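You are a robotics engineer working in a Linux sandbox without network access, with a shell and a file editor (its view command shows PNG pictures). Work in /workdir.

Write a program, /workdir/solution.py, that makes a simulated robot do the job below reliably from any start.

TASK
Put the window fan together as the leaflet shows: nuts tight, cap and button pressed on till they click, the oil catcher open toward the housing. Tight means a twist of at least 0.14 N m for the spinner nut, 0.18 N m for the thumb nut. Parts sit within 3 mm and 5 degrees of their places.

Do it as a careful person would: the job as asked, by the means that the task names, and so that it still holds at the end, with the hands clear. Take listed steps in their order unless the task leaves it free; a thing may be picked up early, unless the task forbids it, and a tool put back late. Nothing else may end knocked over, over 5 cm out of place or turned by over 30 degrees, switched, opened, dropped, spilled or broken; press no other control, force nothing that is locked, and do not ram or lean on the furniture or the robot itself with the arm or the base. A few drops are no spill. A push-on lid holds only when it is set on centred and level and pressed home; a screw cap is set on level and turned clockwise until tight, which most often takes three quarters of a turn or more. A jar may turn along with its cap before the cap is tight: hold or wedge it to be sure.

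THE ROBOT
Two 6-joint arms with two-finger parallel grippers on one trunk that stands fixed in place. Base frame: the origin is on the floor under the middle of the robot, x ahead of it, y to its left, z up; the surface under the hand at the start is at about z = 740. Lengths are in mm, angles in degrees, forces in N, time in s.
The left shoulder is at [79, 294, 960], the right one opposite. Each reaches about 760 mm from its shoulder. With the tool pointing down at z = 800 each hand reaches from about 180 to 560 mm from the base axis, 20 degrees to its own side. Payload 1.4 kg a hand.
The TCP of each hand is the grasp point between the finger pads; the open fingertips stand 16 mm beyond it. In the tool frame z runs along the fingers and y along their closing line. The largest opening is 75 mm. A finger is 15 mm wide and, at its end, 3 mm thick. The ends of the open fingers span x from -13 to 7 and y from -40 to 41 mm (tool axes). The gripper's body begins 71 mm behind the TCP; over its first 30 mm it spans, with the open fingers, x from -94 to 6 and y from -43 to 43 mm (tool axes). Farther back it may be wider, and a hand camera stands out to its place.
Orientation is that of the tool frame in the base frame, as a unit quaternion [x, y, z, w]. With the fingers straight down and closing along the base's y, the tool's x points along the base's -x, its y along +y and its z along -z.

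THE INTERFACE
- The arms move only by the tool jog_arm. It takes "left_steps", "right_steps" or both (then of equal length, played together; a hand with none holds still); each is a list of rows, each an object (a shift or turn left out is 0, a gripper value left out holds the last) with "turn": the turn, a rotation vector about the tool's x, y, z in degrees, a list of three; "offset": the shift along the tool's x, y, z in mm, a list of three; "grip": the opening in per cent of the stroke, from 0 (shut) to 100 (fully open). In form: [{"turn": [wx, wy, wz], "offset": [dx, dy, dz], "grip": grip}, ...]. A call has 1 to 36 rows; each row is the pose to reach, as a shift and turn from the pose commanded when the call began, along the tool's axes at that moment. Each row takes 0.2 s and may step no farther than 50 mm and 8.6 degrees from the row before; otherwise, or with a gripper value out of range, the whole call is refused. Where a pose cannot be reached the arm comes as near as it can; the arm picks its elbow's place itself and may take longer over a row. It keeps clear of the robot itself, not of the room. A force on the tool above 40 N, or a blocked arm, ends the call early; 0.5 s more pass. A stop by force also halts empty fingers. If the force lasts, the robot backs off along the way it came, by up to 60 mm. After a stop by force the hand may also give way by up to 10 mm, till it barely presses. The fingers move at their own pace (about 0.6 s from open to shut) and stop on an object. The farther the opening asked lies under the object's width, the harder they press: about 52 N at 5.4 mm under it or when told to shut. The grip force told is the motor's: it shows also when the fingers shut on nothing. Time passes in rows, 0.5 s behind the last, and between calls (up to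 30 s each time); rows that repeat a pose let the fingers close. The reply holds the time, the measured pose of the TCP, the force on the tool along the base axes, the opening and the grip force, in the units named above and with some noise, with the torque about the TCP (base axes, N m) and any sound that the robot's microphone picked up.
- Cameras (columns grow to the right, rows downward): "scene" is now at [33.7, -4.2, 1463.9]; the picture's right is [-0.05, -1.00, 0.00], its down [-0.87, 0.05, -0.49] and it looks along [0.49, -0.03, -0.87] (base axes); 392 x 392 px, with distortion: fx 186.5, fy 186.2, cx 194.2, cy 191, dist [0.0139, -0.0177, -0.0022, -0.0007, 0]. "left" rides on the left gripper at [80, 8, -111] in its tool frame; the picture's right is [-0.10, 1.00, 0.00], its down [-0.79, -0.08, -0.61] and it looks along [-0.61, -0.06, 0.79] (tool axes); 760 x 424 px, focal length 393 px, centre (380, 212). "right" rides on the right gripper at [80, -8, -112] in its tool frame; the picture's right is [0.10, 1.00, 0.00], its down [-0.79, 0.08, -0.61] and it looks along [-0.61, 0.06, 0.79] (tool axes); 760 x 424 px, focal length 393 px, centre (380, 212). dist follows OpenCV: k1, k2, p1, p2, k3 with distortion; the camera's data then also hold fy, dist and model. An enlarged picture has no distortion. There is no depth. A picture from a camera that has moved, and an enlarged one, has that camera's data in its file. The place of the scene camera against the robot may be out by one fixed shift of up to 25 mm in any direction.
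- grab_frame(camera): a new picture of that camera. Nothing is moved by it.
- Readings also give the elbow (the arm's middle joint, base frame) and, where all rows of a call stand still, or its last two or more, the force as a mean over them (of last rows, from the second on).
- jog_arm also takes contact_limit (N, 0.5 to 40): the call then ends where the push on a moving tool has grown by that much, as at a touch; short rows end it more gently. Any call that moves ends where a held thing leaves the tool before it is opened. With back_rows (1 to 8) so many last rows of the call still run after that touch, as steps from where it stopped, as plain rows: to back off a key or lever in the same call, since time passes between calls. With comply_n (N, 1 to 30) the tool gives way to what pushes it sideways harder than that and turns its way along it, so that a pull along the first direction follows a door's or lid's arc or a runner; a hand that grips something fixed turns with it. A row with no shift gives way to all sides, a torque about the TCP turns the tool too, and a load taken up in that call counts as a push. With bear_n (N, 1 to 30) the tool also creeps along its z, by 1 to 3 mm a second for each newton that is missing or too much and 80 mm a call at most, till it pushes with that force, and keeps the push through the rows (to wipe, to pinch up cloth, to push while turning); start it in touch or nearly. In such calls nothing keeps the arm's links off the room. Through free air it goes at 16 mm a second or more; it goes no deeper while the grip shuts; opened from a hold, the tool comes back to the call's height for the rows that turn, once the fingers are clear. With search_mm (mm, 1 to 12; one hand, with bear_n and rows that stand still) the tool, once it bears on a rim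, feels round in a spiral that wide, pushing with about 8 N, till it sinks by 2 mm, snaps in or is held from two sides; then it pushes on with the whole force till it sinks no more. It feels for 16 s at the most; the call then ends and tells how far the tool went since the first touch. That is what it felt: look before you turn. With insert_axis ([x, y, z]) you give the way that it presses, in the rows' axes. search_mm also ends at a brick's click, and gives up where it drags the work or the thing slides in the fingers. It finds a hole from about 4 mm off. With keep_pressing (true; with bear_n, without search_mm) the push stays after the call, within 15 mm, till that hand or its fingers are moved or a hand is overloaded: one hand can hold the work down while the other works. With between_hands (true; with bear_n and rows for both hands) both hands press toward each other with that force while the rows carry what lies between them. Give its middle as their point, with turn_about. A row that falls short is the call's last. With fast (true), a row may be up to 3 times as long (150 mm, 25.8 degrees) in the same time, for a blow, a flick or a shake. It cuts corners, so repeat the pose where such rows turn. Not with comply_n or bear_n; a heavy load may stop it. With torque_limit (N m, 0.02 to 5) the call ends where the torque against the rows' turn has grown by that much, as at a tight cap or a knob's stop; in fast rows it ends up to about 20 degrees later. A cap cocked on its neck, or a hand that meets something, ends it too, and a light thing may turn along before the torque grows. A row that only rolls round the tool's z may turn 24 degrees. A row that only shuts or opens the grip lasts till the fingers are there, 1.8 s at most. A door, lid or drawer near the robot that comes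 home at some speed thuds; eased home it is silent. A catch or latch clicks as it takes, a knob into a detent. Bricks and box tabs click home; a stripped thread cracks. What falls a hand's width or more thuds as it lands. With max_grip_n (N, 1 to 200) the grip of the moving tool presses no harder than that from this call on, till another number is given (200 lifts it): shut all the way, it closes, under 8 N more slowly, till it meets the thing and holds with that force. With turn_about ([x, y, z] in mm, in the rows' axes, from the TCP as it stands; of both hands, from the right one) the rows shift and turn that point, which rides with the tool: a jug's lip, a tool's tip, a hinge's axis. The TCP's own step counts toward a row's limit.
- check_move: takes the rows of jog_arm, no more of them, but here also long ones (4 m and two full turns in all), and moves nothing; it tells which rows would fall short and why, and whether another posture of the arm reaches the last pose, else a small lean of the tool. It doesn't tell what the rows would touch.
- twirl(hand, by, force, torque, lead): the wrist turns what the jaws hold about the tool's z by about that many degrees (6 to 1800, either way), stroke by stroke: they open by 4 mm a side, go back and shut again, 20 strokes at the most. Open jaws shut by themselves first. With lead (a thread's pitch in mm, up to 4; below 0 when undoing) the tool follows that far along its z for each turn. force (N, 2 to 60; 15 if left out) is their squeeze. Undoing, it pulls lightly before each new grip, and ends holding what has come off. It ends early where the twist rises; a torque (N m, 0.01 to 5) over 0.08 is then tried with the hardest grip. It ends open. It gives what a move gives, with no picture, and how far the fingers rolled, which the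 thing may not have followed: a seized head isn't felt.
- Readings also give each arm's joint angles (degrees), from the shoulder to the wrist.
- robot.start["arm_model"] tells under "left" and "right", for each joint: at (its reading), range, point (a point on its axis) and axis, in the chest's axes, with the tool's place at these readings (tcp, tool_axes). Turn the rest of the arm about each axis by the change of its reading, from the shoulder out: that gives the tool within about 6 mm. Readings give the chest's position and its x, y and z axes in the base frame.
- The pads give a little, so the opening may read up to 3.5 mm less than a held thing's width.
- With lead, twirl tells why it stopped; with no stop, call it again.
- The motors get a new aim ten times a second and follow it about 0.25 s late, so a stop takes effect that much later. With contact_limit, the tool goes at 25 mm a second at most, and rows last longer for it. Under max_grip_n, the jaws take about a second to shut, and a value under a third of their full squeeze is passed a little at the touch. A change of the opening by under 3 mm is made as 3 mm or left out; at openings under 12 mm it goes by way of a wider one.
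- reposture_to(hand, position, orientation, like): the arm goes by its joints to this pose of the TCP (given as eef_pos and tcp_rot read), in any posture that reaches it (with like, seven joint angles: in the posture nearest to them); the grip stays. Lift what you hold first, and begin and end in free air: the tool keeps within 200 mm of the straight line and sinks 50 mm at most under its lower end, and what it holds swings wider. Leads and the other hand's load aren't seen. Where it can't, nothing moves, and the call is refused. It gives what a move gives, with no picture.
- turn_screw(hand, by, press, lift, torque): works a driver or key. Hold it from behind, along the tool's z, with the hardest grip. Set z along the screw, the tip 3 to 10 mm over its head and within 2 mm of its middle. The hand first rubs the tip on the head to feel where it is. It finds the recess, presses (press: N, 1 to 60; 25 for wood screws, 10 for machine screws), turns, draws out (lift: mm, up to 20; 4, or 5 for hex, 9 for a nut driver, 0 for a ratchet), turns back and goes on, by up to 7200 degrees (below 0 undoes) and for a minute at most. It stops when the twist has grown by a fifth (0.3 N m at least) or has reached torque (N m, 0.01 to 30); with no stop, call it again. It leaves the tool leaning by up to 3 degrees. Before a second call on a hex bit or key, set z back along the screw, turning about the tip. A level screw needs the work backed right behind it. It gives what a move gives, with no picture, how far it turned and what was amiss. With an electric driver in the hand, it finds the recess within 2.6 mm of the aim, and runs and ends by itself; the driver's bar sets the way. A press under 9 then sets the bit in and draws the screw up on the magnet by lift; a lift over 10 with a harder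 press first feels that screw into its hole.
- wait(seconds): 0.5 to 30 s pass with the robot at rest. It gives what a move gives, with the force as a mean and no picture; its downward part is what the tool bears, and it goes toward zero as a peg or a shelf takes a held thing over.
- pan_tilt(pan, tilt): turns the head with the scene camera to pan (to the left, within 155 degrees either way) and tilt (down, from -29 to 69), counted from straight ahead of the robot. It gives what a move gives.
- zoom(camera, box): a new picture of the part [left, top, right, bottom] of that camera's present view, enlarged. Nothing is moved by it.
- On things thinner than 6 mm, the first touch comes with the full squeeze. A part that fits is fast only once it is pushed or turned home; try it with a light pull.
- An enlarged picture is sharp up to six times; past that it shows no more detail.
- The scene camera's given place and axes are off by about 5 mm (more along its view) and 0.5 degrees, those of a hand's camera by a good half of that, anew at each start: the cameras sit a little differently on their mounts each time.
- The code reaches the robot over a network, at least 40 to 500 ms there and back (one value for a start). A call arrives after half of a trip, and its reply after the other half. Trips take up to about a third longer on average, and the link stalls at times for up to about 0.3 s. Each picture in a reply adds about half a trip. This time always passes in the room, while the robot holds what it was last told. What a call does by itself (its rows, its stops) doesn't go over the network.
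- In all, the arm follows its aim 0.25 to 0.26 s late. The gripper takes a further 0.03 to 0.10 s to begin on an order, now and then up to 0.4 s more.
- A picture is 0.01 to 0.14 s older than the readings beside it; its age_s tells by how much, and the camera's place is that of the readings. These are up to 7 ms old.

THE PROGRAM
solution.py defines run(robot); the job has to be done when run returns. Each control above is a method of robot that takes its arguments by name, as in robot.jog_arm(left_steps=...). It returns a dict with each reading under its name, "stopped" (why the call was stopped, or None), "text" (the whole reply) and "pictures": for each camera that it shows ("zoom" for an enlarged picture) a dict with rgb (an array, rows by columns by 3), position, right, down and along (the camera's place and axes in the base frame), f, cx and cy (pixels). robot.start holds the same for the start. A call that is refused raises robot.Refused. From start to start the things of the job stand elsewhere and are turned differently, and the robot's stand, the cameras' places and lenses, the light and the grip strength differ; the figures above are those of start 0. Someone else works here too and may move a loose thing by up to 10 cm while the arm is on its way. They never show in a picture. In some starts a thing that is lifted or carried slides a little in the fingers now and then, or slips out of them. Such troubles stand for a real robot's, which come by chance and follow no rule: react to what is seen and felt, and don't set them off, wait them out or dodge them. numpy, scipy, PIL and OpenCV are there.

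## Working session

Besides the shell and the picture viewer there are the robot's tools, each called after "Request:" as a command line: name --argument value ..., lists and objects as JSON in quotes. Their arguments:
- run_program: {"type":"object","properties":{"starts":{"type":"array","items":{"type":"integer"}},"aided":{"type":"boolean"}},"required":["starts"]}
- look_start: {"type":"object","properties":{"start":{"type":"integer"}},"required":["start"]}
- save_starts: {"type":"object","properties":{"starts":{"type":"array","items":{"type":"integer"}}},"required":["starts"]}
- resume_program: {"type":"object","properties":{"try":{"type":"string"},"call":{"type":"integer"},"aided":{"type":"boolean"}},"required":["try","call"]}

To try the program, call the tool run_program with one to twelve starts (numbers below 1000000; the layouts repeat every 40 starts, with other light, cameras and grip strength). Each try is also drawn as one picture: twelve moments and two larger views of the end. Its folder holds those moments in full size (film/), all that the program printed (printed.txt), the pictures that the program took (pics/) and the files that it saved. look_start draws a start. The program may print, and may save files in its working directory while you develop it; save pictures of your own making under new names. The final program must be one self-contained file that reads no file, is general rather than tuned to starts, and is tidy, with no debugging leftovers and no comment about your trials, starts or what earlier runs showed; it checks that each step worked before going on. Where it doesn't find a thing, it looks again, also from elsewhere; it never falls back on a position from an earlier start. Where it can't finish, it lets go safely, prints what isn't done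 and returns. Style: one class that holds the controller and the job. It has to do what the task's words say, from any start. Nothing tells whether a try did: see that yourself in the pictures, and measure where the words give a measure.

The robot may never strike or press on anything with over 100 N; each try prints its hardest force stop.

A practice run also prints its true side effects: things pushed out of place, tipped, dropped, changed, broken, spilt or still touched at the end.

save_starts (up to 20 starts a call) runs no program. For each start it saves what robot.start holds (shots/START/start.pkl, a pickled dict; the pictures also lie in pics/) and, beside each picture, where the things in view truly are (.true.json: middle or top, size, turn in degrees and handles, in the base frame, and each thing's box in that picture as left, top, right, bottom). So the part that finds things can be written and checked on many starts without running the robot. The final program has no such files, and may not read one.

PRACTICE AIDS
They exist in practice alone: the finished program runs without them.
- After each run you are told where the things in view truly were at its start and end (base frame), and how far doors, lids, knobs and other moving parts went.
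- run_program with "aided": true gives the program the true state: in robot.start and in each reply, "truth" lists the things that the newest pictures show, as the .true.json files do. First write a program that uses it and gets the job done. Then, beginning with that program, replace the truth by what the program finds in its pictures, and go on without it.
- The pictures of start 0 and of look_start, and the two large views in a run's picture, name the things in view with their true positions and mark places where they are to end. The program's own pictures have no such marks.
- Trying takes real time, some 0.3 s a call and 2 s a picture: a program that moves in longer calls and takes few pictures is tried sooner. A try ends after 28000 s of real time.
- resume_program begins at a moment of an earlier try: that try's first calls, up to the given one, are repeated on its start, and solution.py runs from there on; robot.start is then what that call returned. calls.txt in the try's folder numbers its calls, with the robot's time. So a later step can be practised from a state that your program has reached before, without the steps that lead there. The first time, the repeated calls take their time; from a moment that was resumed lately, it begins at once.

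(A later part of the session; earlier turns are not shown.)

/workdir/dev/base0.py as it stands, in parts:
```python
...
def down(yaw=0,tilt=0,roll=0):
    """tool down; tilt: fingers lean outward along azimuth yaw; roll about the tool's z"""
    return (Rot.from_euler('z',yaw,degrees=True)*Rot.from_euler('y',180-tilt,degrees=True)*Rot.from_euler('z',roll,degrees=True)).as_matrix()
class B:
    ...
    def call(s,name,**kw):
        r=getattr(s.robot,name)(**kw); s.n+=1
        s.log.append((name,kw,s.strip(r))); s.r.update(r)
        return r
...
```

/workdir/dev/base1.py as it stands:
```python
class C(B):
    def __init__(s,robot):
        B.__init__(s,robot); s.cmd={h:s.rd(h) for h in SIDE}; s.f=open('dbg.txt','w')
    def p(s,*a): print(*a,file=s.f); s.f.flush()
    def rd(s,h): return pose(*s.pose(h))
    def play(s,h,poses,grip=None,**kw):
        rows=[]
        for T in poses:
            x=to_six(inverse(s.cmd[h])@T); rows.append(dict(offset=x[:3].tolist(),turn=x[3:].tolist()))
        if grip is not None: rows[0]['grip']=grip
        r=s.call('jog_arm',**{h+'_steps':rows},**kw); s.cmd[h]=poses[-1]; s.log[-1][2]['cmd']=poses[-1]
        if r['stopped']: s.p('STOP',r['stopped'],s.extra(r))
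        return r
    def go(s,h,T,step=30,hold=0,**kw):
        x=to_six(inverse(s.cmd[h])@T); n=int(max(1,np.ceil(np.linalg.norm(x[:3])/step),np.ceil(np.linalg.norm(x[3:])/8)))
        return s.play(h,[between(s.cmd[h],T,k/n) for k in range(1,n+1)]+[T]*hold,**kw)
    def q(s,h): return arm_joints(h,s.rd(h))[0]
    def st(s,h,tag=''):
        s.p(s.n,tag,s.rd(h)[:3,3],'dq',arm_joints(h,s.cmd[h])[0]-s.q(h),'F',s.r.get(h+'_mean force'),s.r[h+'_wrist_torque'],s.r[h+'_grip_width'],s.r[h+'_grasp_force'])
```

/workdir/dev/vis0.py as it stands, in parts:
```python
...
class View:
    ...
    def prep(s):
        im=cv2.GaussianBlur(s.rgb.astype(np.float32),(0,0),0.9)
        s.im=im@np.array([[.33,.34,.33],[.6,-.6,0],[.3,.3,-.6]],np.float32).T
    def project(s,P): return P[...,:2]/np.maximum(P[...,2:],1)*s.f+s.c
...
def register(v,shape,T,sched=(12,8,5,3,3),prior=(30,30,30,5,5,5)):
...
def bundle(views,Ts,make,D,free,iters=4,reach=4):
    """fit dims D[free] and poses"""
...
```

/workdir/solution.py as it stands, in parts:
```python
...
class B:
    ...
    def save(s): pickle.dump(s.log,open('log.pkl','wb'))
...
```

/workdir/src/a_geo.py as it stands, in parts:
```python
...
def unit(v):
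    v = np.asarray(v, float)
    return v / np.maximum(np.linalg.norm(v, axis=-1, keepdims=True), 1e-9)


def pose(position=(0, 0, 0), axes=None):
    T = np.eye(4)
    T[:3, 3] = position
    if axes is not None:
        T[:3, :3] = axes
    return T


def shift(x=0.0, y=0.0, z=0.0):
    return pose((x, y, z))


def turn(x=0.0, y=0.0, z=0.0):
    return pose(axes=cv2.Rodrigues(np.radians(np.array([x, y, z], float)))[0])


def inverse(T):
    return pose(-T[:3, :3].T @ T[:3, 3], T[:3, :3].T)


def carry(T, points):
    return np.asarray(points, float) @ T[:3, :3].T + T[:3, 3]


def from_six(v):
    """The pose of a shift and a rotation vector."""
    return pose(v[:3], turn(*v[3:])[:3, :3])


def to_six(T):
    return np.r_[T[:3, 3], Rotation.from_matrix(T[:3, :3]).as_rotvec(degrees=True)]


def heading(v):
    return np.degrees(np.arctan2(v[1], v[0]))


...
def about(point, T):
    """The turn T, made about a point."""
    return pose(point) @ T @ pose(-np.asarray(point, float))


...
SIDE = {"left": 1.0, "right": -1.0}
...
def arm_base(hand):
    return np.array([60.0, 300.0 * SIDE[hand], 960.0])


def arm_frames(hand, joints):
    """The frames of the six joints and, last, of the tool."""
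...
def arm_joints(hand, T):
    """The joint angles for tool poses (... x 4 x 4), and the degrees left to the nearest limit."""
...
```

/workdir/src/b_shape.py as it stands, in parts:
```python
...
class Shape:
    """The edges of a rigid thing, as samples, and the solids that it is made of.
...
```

View /workdir/tmp/b.png

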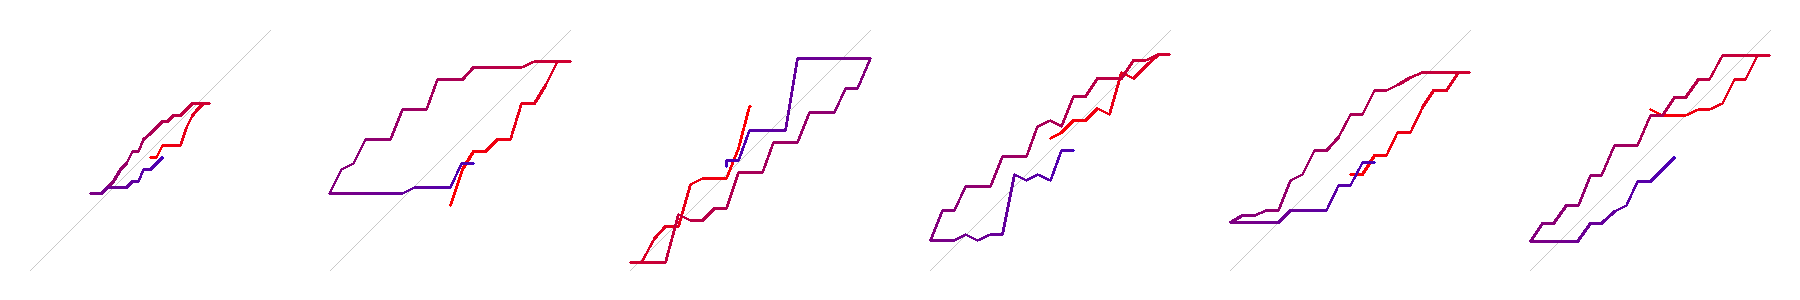

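View /workdir/tmp/a.png

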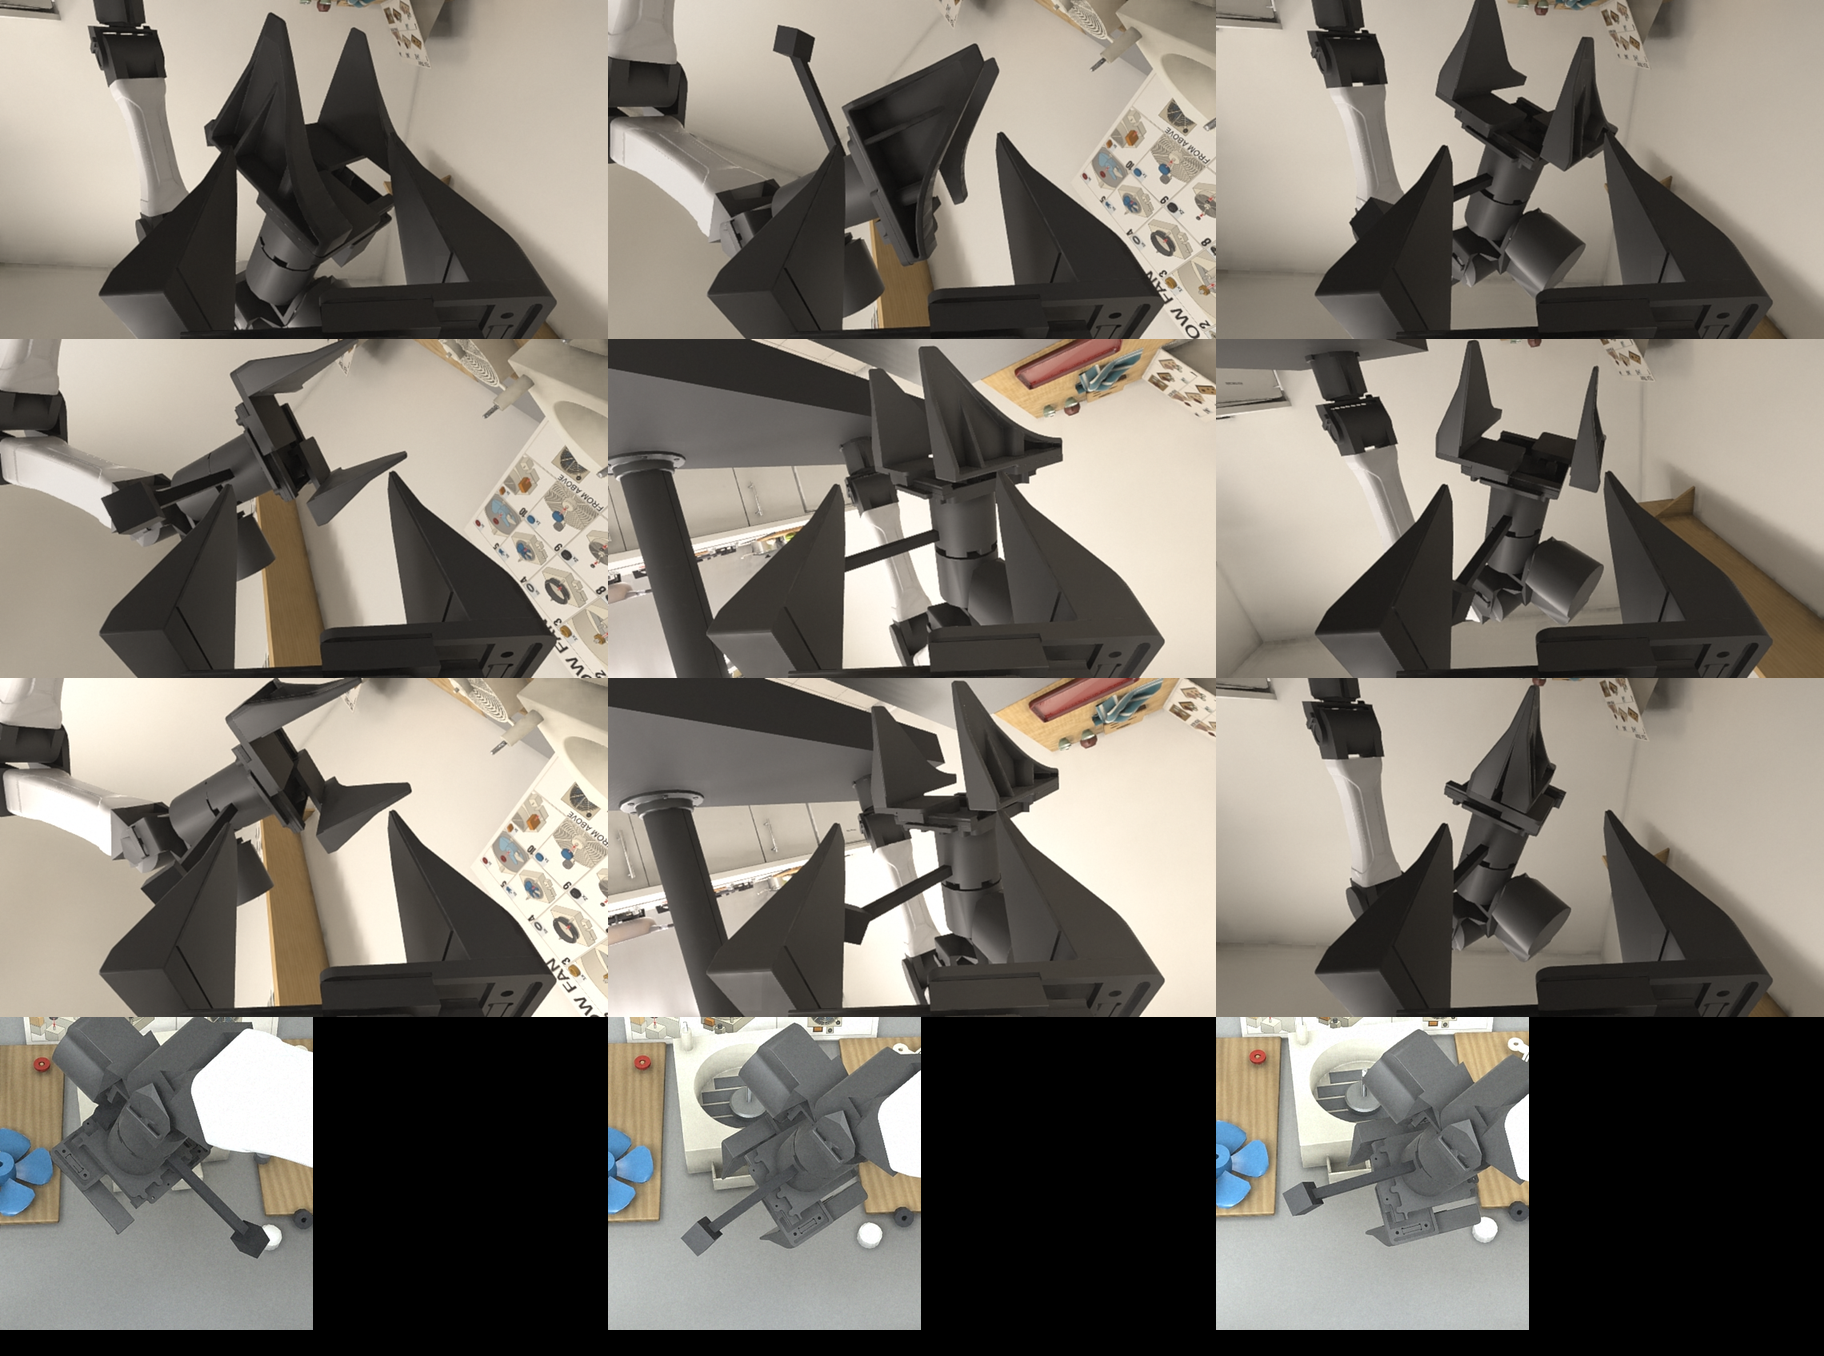

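```bash
cd /workdir
cat > tools/f0.py <<'E'
exec(open('/workdir/dev/vis0.py').read())
fs=sorted(glob.glob('runs/005_start0/pics/*_right.png'))
ims=[]
for f in (fs[1],fs[4]):
    im=(255*(np.array(Image.open(f).convert('RGB'))/255.)**.55).astype(np.uint8)[130:]
    ims.append(cv2.resize(im,None,fx=2,fy=2,interpolation=cv2.INTER_CUBIC))
Image.fromarray(np.vstack(ims)).save('tmp/a.png')
E
python3 tools/f0.py
```

```text
(no output)
```

View /workdir/tmp/a.png

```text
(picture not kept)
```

```bash
cd /workdir; ls src dev tools; export OMP_NUM_THREADS=1; cat > tools/f1.py <<'E'
exec(open('/workdir/dev/vis0.py').read())
from scipy.optimize import least_squares
M=from_six([79.978, -7.769, -111.949, -30.552, -27.691, 81.102]); Mi=inverse(M)
def pr(P): q=carry(Mi,P); return q[:2]/q[2]*393+[380,212]
a=lambda u,v:np.array([u/2,v/2+130]); b=lambda u,v:np.array([u/2,(v-588)/2+130])
pts={'tip':[a(552,46),a(966,80),b(683,645),b(840,657)],'k1':[a(476,126),a(1038,172),b(630,727),b(892,749)],'k2':[a(258,298),a(1270,384),b(450,915),None],'corner':[a(135,466),a(1311,449),b(385,1075),b(1105,1028)],'bend':[a(560,90),a(946,125),None,b(823,702)],'fi':[None,a(1143,442),None,b(938,1020)],'padend':[a(403,342),a(1110,384),b(615,942),b(912,960)],'slider':[a(743,470),None,b(975,1075),None]}
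for k,U in pts.items():
    r=least_squares(lambda x:np.concatenate([pr([x[0],s*(w/2+x[1]),x[2]])-u for u,s,w in zip(U,(-1,1,-1,1),(74.8,74.8,26.7,26.7)) if u is not None]),[0,0,0]); print(k,r.x,np.abs(r.fun).max().round(1))
for s,us in ((1,[(958,84),(946,125),(944,170),(945,250),(947,350),(949,450),(951,535)]),(-1,[(558,50),(560,90),(556,130),(548,200),(535,300),(517,425)])):
    for u in us:
        d=M[:3,:3]@np.r_[(a(*u)-[380,212])/393,1]; print(s,M[:3,3]+d*(s*37.4-M[1,3])/d[1],end='; ')
    print()
# side view: unproject onto the finger plane
L=pickle.load(open('runs/006_start0/log.pkl','rb')); ks=[k for k,l in enumerate(L) if l[0]=='grab_frame']; fs=sorted(glob.glob('runs/006_start0/pics/*_left.png'))[1:]
cal={'left':([-0.07,.24,.35,.94,-.92,-1.85],[4.97,-2.13,-6.06,.12,-1.1,0],[-2.12,-2.91,-3.25,.31,-.26,-.21]),'right':([.27,-.5,.67,-1.39,1.19,-1.97],[-1.83,2.29,-5.33,0,-.75,.03],[0]*6)}
def true(h,r):
    q=arm_joints(h,pose(r[h+'_eef_pos'],Rotation.from_quat(r[h+'_tcp_rot']).as_matrix()))[0]
    return about(arm_base(h),from_six(cal[h][1]))@arm_frames(h,q+cal[h][0]+[0,.3,.2,0,0,0])[-1]
ims=[]
for i,y in ((1,-37.5),(4,37.5)):
    r=L[ks[i]-1][2]; v=View(fs[i]); T=inverse(true('left',r)@from_six([80.043, 7.837, -111.769, -28.408, -31.356, 91.723])@from_six(cal['left'][2]))@true('right',r)
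    print(inverse(T)[:3,3]); y=np.sign(inverse(T)[1,3])*37.5
    g=np.mgrid[-170:30:.25,-110:110:.25]; P=np.dstack([g[1],g[0]*0+y,g[0]]); o=cv2.remap((255*(v.rgb/255.)**.55).astype(np.uint8),v.project(carry(T,P)).astype(np.float32),None,cv2.INTER_CUBIC)
    for x in range(-100,110,20):
        for z in range(-160,30,20): cv2.circle(o,((x+110)*4,(z+170)*4),5 if x==z==0 else 2,(255,0,0),-1)
    ims.append(o)
Image.fromarray(np.hstack(ims)).save('tmp/a.png')
E
python3 tools/f1.py
```

```text
dev:
base0.py
base1.py
e1.py
e2.py
e3.py
e4.py
vis0.py

src:
a_geo.py
b_shape.py

tools:
f0.py
h1.py
h2.py
h3.py
k1.py
k2.py
k3.py
k4.py
k5.py
k6.py
lay.py
mont.py
q1.py
tip [ 5.47  1.41 15.71] 0.4
k1 [  5.37   7.7  -11.23] 0.6
k2 [  8.69  21.54 -52.9 ] 10.4
corner [  1.18  26.9  -63.58] 22.5
bend [-3.5  -0.32 14.01] 1.3
fi [  3.84   6.64 -59.97] 0.5
padend [  6.24   3.9  -53.9 ] 1.0
slider [  6.71 -35.08 -68.03] 1.1
1 [ 4.75 37.4  15.4 ]; 1 [-4.73 37.4  15.34]; 1 [-11.16  37.4    9.13]; 1 [-20.37  37.4   -3.82]; 1 [-30.77  37.4  -19.22]; 1 [-40.39  37.4  -33.46]; 1 [-47.86  37.4  -44.83]; 
-1 [  5.65 -37.4   13.9 ]; -1 [ -2.62 -37.4   13.35]; -1 [ -8.11 -37.4    8.08]; -1 [-16.98 -37.4   -1.71]; -1 [-28.18 -37.4  -16.06]; -1 [-40.04 -37.4  -33.57]; 
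[-27.08 216.55  34.41]
[114.41 207.15 -15.6 ]
```

View /workdir/tmp/a.png

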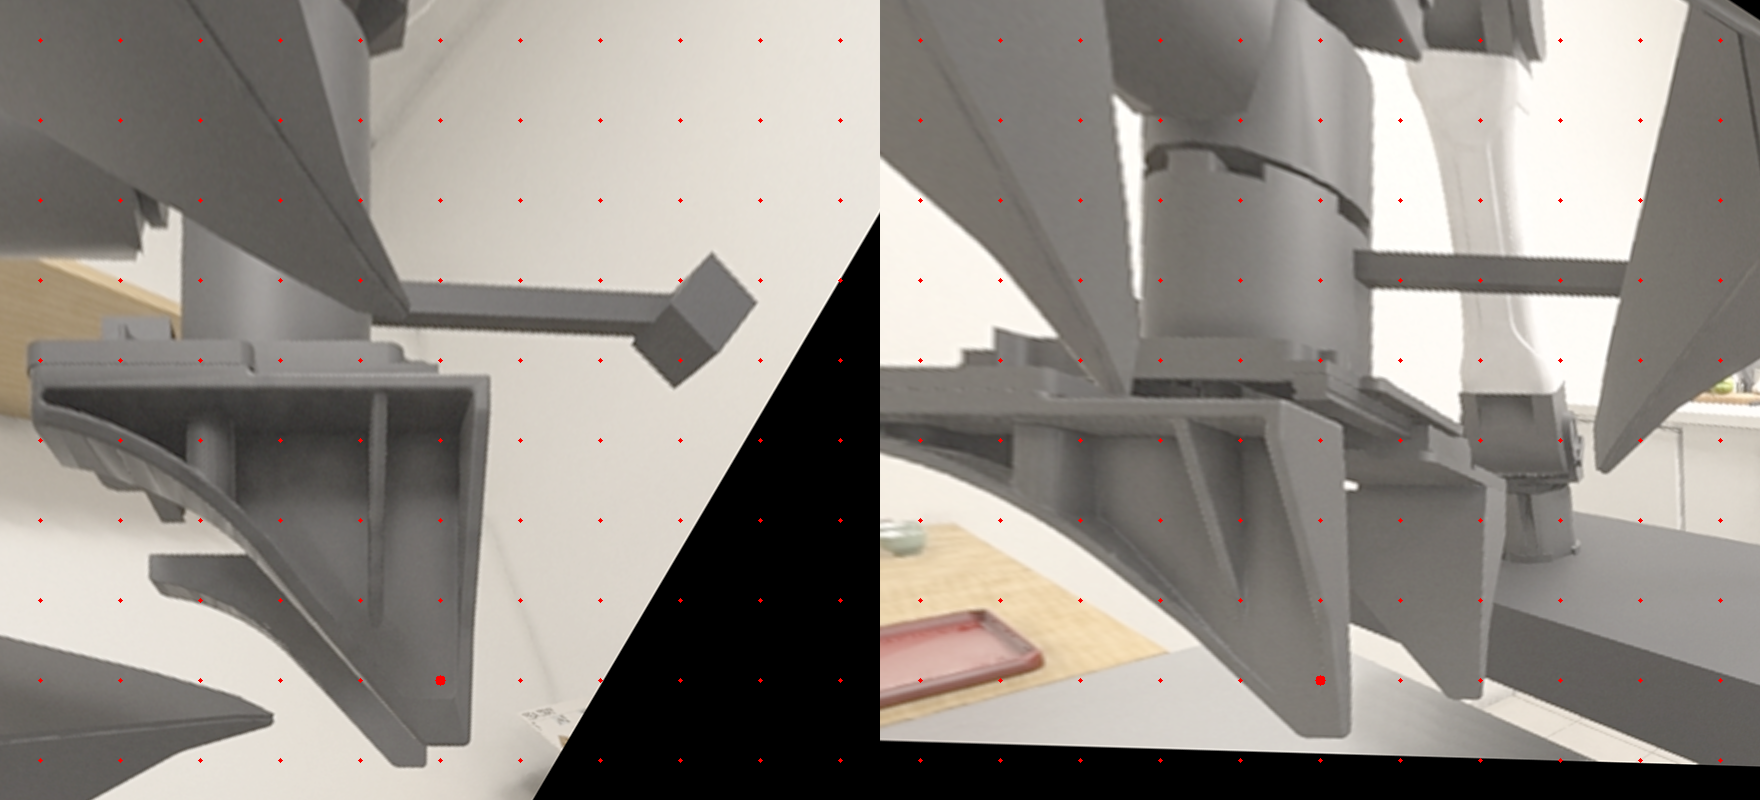

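```bash
cd /workdir; export OMP_NUM_THREADS=1; cat > tools/f2.py <<'E'
exec(open('/workdir/dev/vis0.py').read())
MOUNT={'left':from_six([80.043, 7.837, -111.769, -28.408, -31.356, 91.723]),'right':from_six([79.978, -7.769, -111.949, -30.552, -27.691, 81.102])}
D=dict(t0=2.6,t1=7.6,z1=-11,t2=20.,b0=-4.5,b1=-11,b2=-20,b3=-30,b4=-41,t3=20.)
def make(d):
    d=type('D',(),d); s=Shape(2.0); e=unit([.6,0,-.8])
    for k in (1,-1):
        f=lambda x,y,z:(x,k*(37.5+y),z)
        line=[f(6.3,d.t2 if k>0 else d.t3,-45),f(6.3,d.t1,d.z1),f(6.3,d.t0,15.7),f(6.3,0,15.7),f(d.b0,0,15.7),f(d.b1,0,8),f(d.b2,0,-3),f(d.b3,0,-17),f(d.b4,0,-31)]
        for i,(a,b) in enumerate(zip(line,line[1:])): s.line(a,b,e,e,weight=3 if i==2 else 1)
    return s
views=[];Ts=[];Ms=[];S=make(D)
for st in range(20):
    r=pickle.load(open(f'shots/{st}/start.pkl','rb'))
    for h in SIDE:
        v=View(f'shots/{st}/pics/000_{h}.png'); v.rgb=r['pictures'][h]['rgb']; v.prep()
        M=inverse(pose(r[h+'_eef_pos'],Rotation.from_quat(r[h+'_tcp_rot']).as_matrix()))@v.T
        if st<4: print(to_six(inverse(MOUNT[h])@M))
        T,_,q=register(v,S,inverse(MOUNT[h]),(30,20,12,6,3),(3,3,3,.3,.3,.3))
        if q>.5: views.append(v);Ts.append(T);Ms.append(MOUNT[h])
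        else: print('bad',st,h,q)
bundle(views,Ts,make,D,list(D),4)
E=np.array([to_six(inverse(T)@inverse(M)) for T,M in zip(Ts,Ms)]); print(E.mean(0),E.std(0))
for k in range(6): print(to_six(inverse(Ms[k])@inverse(Ts[k])))
E
python3 tools/f2.py
cat > dev/e5.py <<'E'
def run(robot):
    b=C(robot); tr={}
    for t in robot.start['truth']: tr[t['name']]=np.array(t['centre'])
    MOUNT={'left':from_six([80.043, 7.837, -111.769, -28.408, -31.356, 91.723]),'right':from_six([79.978, -7.769, -111.949, -30.552, -27.691, 81.102])}
    H=pose((567,-35,740))@turn(z=-84)@shift(y=21)
    tr['shaft']=carry(H,[0,0,65]); tr['stud']=carry(H,[83,-83,103]); tr['pin']=carry(H,[35,-129,33]); tr['pocket']=carry(H,[-40,-120,20]); tr['hub']=tr['fan guard']+[0,0,22]; tr['lug']=carry(pose(tr['fan guard'])@turn(z=95),[-83,83,8])
    b.go('left',pose([200,470,1000],down(40)))
    for h,names in (('right',[('shaft',45),('stud',32),('pin',35),('pocket',50),('spinner nut',32),('speed button',30),('thumb nut',30),('guard cap',32),('lug',35),('hub',35)]),('left',[('brass spacer',27),('oil catcher',50),('fan wheel',45),('red washer',30)])):
        for nm,rad in names:
            c=tr[nm]; az=heading(c-arm_base(h))
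            for daz,up,back in ((0,75,-15),(35,45,35),(-35,45,35)):
                for tilt in range(0,60,5):
                    T=pose(c+[0,0,up]-back*carry(turn(z=az+daz),[1,0,0])-tilt*1.2*carry(turn(z=az+daz),[1,0,0]),down(az+daz,tilt)); T[2,3]=max(T[2,3],885 if nm in('shaft','stud','pin','pocket','speed button') else 845 if nm in ('lug','hub','red washer') else 800)
                    if arm_joints(h,T)[1]>8: break
                b.go(h,T,hold=2); q=carry(inverse(b.rd(h)@MOUNT[h]),c); u,v=q[:2]/q[2]*393+[380,212]; r=rad/q[2]*393
                try: b.call('zoom',camera=h,box=[u-r,max(v-r,0),u+r,v+r]); b.p(nm,[u,v,r],b.r['text'],b.r['pictures']['zoom']['rgb'].shape)
                except robot.Refused as e: b.p(nm,e)
        b.go(h,shift(z=100)@b.cmd[h]); b.go(h,pose([200,470*SIDE[h],1000],down(40*SIDE[h])))
    b.save()
E
cat src/a_geo.py dev/base0.py dev/base1.py dev/e5.py > solution.py
```

```text
[ 0.13 -0.3  -0.13 -0.04  0.04  0.01]
[ 0.13  0.15  0.18  0.1  -0.07  0.01]
[ 0.06  0.06 -0.    0.01 -0.07  0.21]
[-0.12  0.17 -0.22  0.01 -0.08  0.13]
[-0.06 -0.23  0.14 -0.02 -0.1   0.09]
[-0.05  0.05 -0.35  0.08 -0.02  0.06]
[ 0.18  0.04 -0.09 -0.08  0.01 -0.06]
[-0.27  0.15 -0.3  -0.06  0.03 -0.05]
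q 0.956 0.91 step 2.54
q 0.987 0.94 step 1.68
q 0.987 0.94 step 1.22
q 0.984 0.94 step 0.82
{'t0': 2.92, 't1': 5.86, 'z1': -15.67, 't2': 14.66, 'b0': -4.77, 'b1': -13.73, 'b2': -23.56, 'b3': -34.33, 'b4': -45.33, 't3': 14.6}
[-0.57 -0.27  1.41  0.09  5.21  0.02] [2.9  1.87 2.79 0.4  0.26 0.18]
[-2.1  10.37 -1.58  5.76 -0.33 -0.51]
[-0.1  12.62  1.71  5.23  0.11  0.41]
[-1.41 13.6   0.52  5.23 -0.42 -0.25]
[ 0.85 13.03  6.8   4.89 -0.34 -0.11]
[-2.05 13.33  3.18  4.97 -0.29 -0.2 ]
[ 1.53 12.44 -1.96  5.42  0.02  0.08]
```

Request:
run_program --starts '[0]' --aided true

```text
start 0: the program ran to its end; ended at 124 s after 89 calls; force stops 0; side effects: none; picture: runs/007_start0/film.png
truly, at the start (base frame, mm): window fan housing middle [567.0, -35.0, 799.0], turned -84.0 degrees; brass spacer middle [263.0, 256.0, 746.0], turned -143.0 degrees; grease ring middle [681.0, 306.0, 776.0], turned -109.0 degrees; fan wheel middle [477.0, 181.0, 765.0], turned -90.0 degrees; red washer middle [674.0, 135.0, 760.0], turned -90.0 degrees; fan guard middle [589.0, -365.0, 780.0], turned 95.0 degrees; oil catcher middle [353.0, 356.0, 753.0], turned -93.0 degrees; spinner nut middle [364.0, -190.0, 753.0], turned 22.0 degrees; thumb nut middle [390.0, -240.0, 752.0], turned -101.0 degrees; thumb nut middle [414.0, -296.0, 758.0], turned 109.0 degrees; guard cap middle [342.0, -347.0, 746.0], turned 89.0 degrees; speed button middle [493.0, -197.0, 760.0], turned 70.0 degrees; fan wheel board middle [564.0, 240.0, 751.0], turned -90.0 degrees; fan guard board middle [564.0, -330.0, 745.0], turned -90.0 degrees
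truly, at the end (base frame, mm): window fan housing middle [567.0, -35.0, 799.0], turned -84.0 degrees; brass spacer middle [263.0, 256.0, 746.0], turned -143.0 degrees; grease ring middle [681.0, 306.0, 776.0], turned -109.0 degrees; fan wheel middle [477.0, 181.0, 765.0], turned -90.0 degrees; red washer middle [674.0, 135.0, 760.0], turned -90.0 degrees; fan guard middle [589.0, -365.0, 780.0], turned 95.0 degrees; oil catcher middle [338.0, 407.0, 753.0], turned -92.0 degrees; spinner nut middle [364.0, -190.0, 753.0], turned 22.0 degrees; thumb nut middle [390.0, -240.0, 752.0], turned -101.0 degrees; thumb nut middle [414.0, -296.0, 758.0], turned 109.0 degrees; guard cap middle [342.0, -347.0, 746.0], turned 89.0 degrees; speed button middle [493.0, -197.0, 760.0], turned 70.0 degrees; red lacquer tray middle [434.0, -785.0, 749.0], turned -90.0 degrees
```

```bash
cd /workdir; d=$(ls -d runs/*|tail -1); echo $d; head -2 $d/dbg.txt; grep -v times $d/dbg.txt; python3 - $d <<'E'
import sys,glob
from PIL import Image
fs=sorted(glob.glob(sys.argv[1]+'/pics/*zoom.png')); M=Image.new('RGB',(9*220,5*220)); print(len(fs))
for k,f in enumerate(fs):
    i=Image.open(f); w,h=i.size; M.paste(i.crop(((w-h)//2,0,(w+h)//2,h)).resize((220,220),Image.LANCZOS).rotate(180),(k%9*220,k//9*220))
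M.save('tmp/a.png')
E
```

```text
runs/007_start0
shaft [np.float64(384.65461171924403), np.float64(55.77720751902058), np.float64(92.36790460366184)] 2.86 times; it has an f, cx and cy of its own (424, 760, 3)
shaft [np.float64(378.69464929745027), np.float64(124.84095526746268), np.float64(75.99676028390755)] 2.79 times; it has an f, cx and cy of its own (424, 760, 3)
42
```

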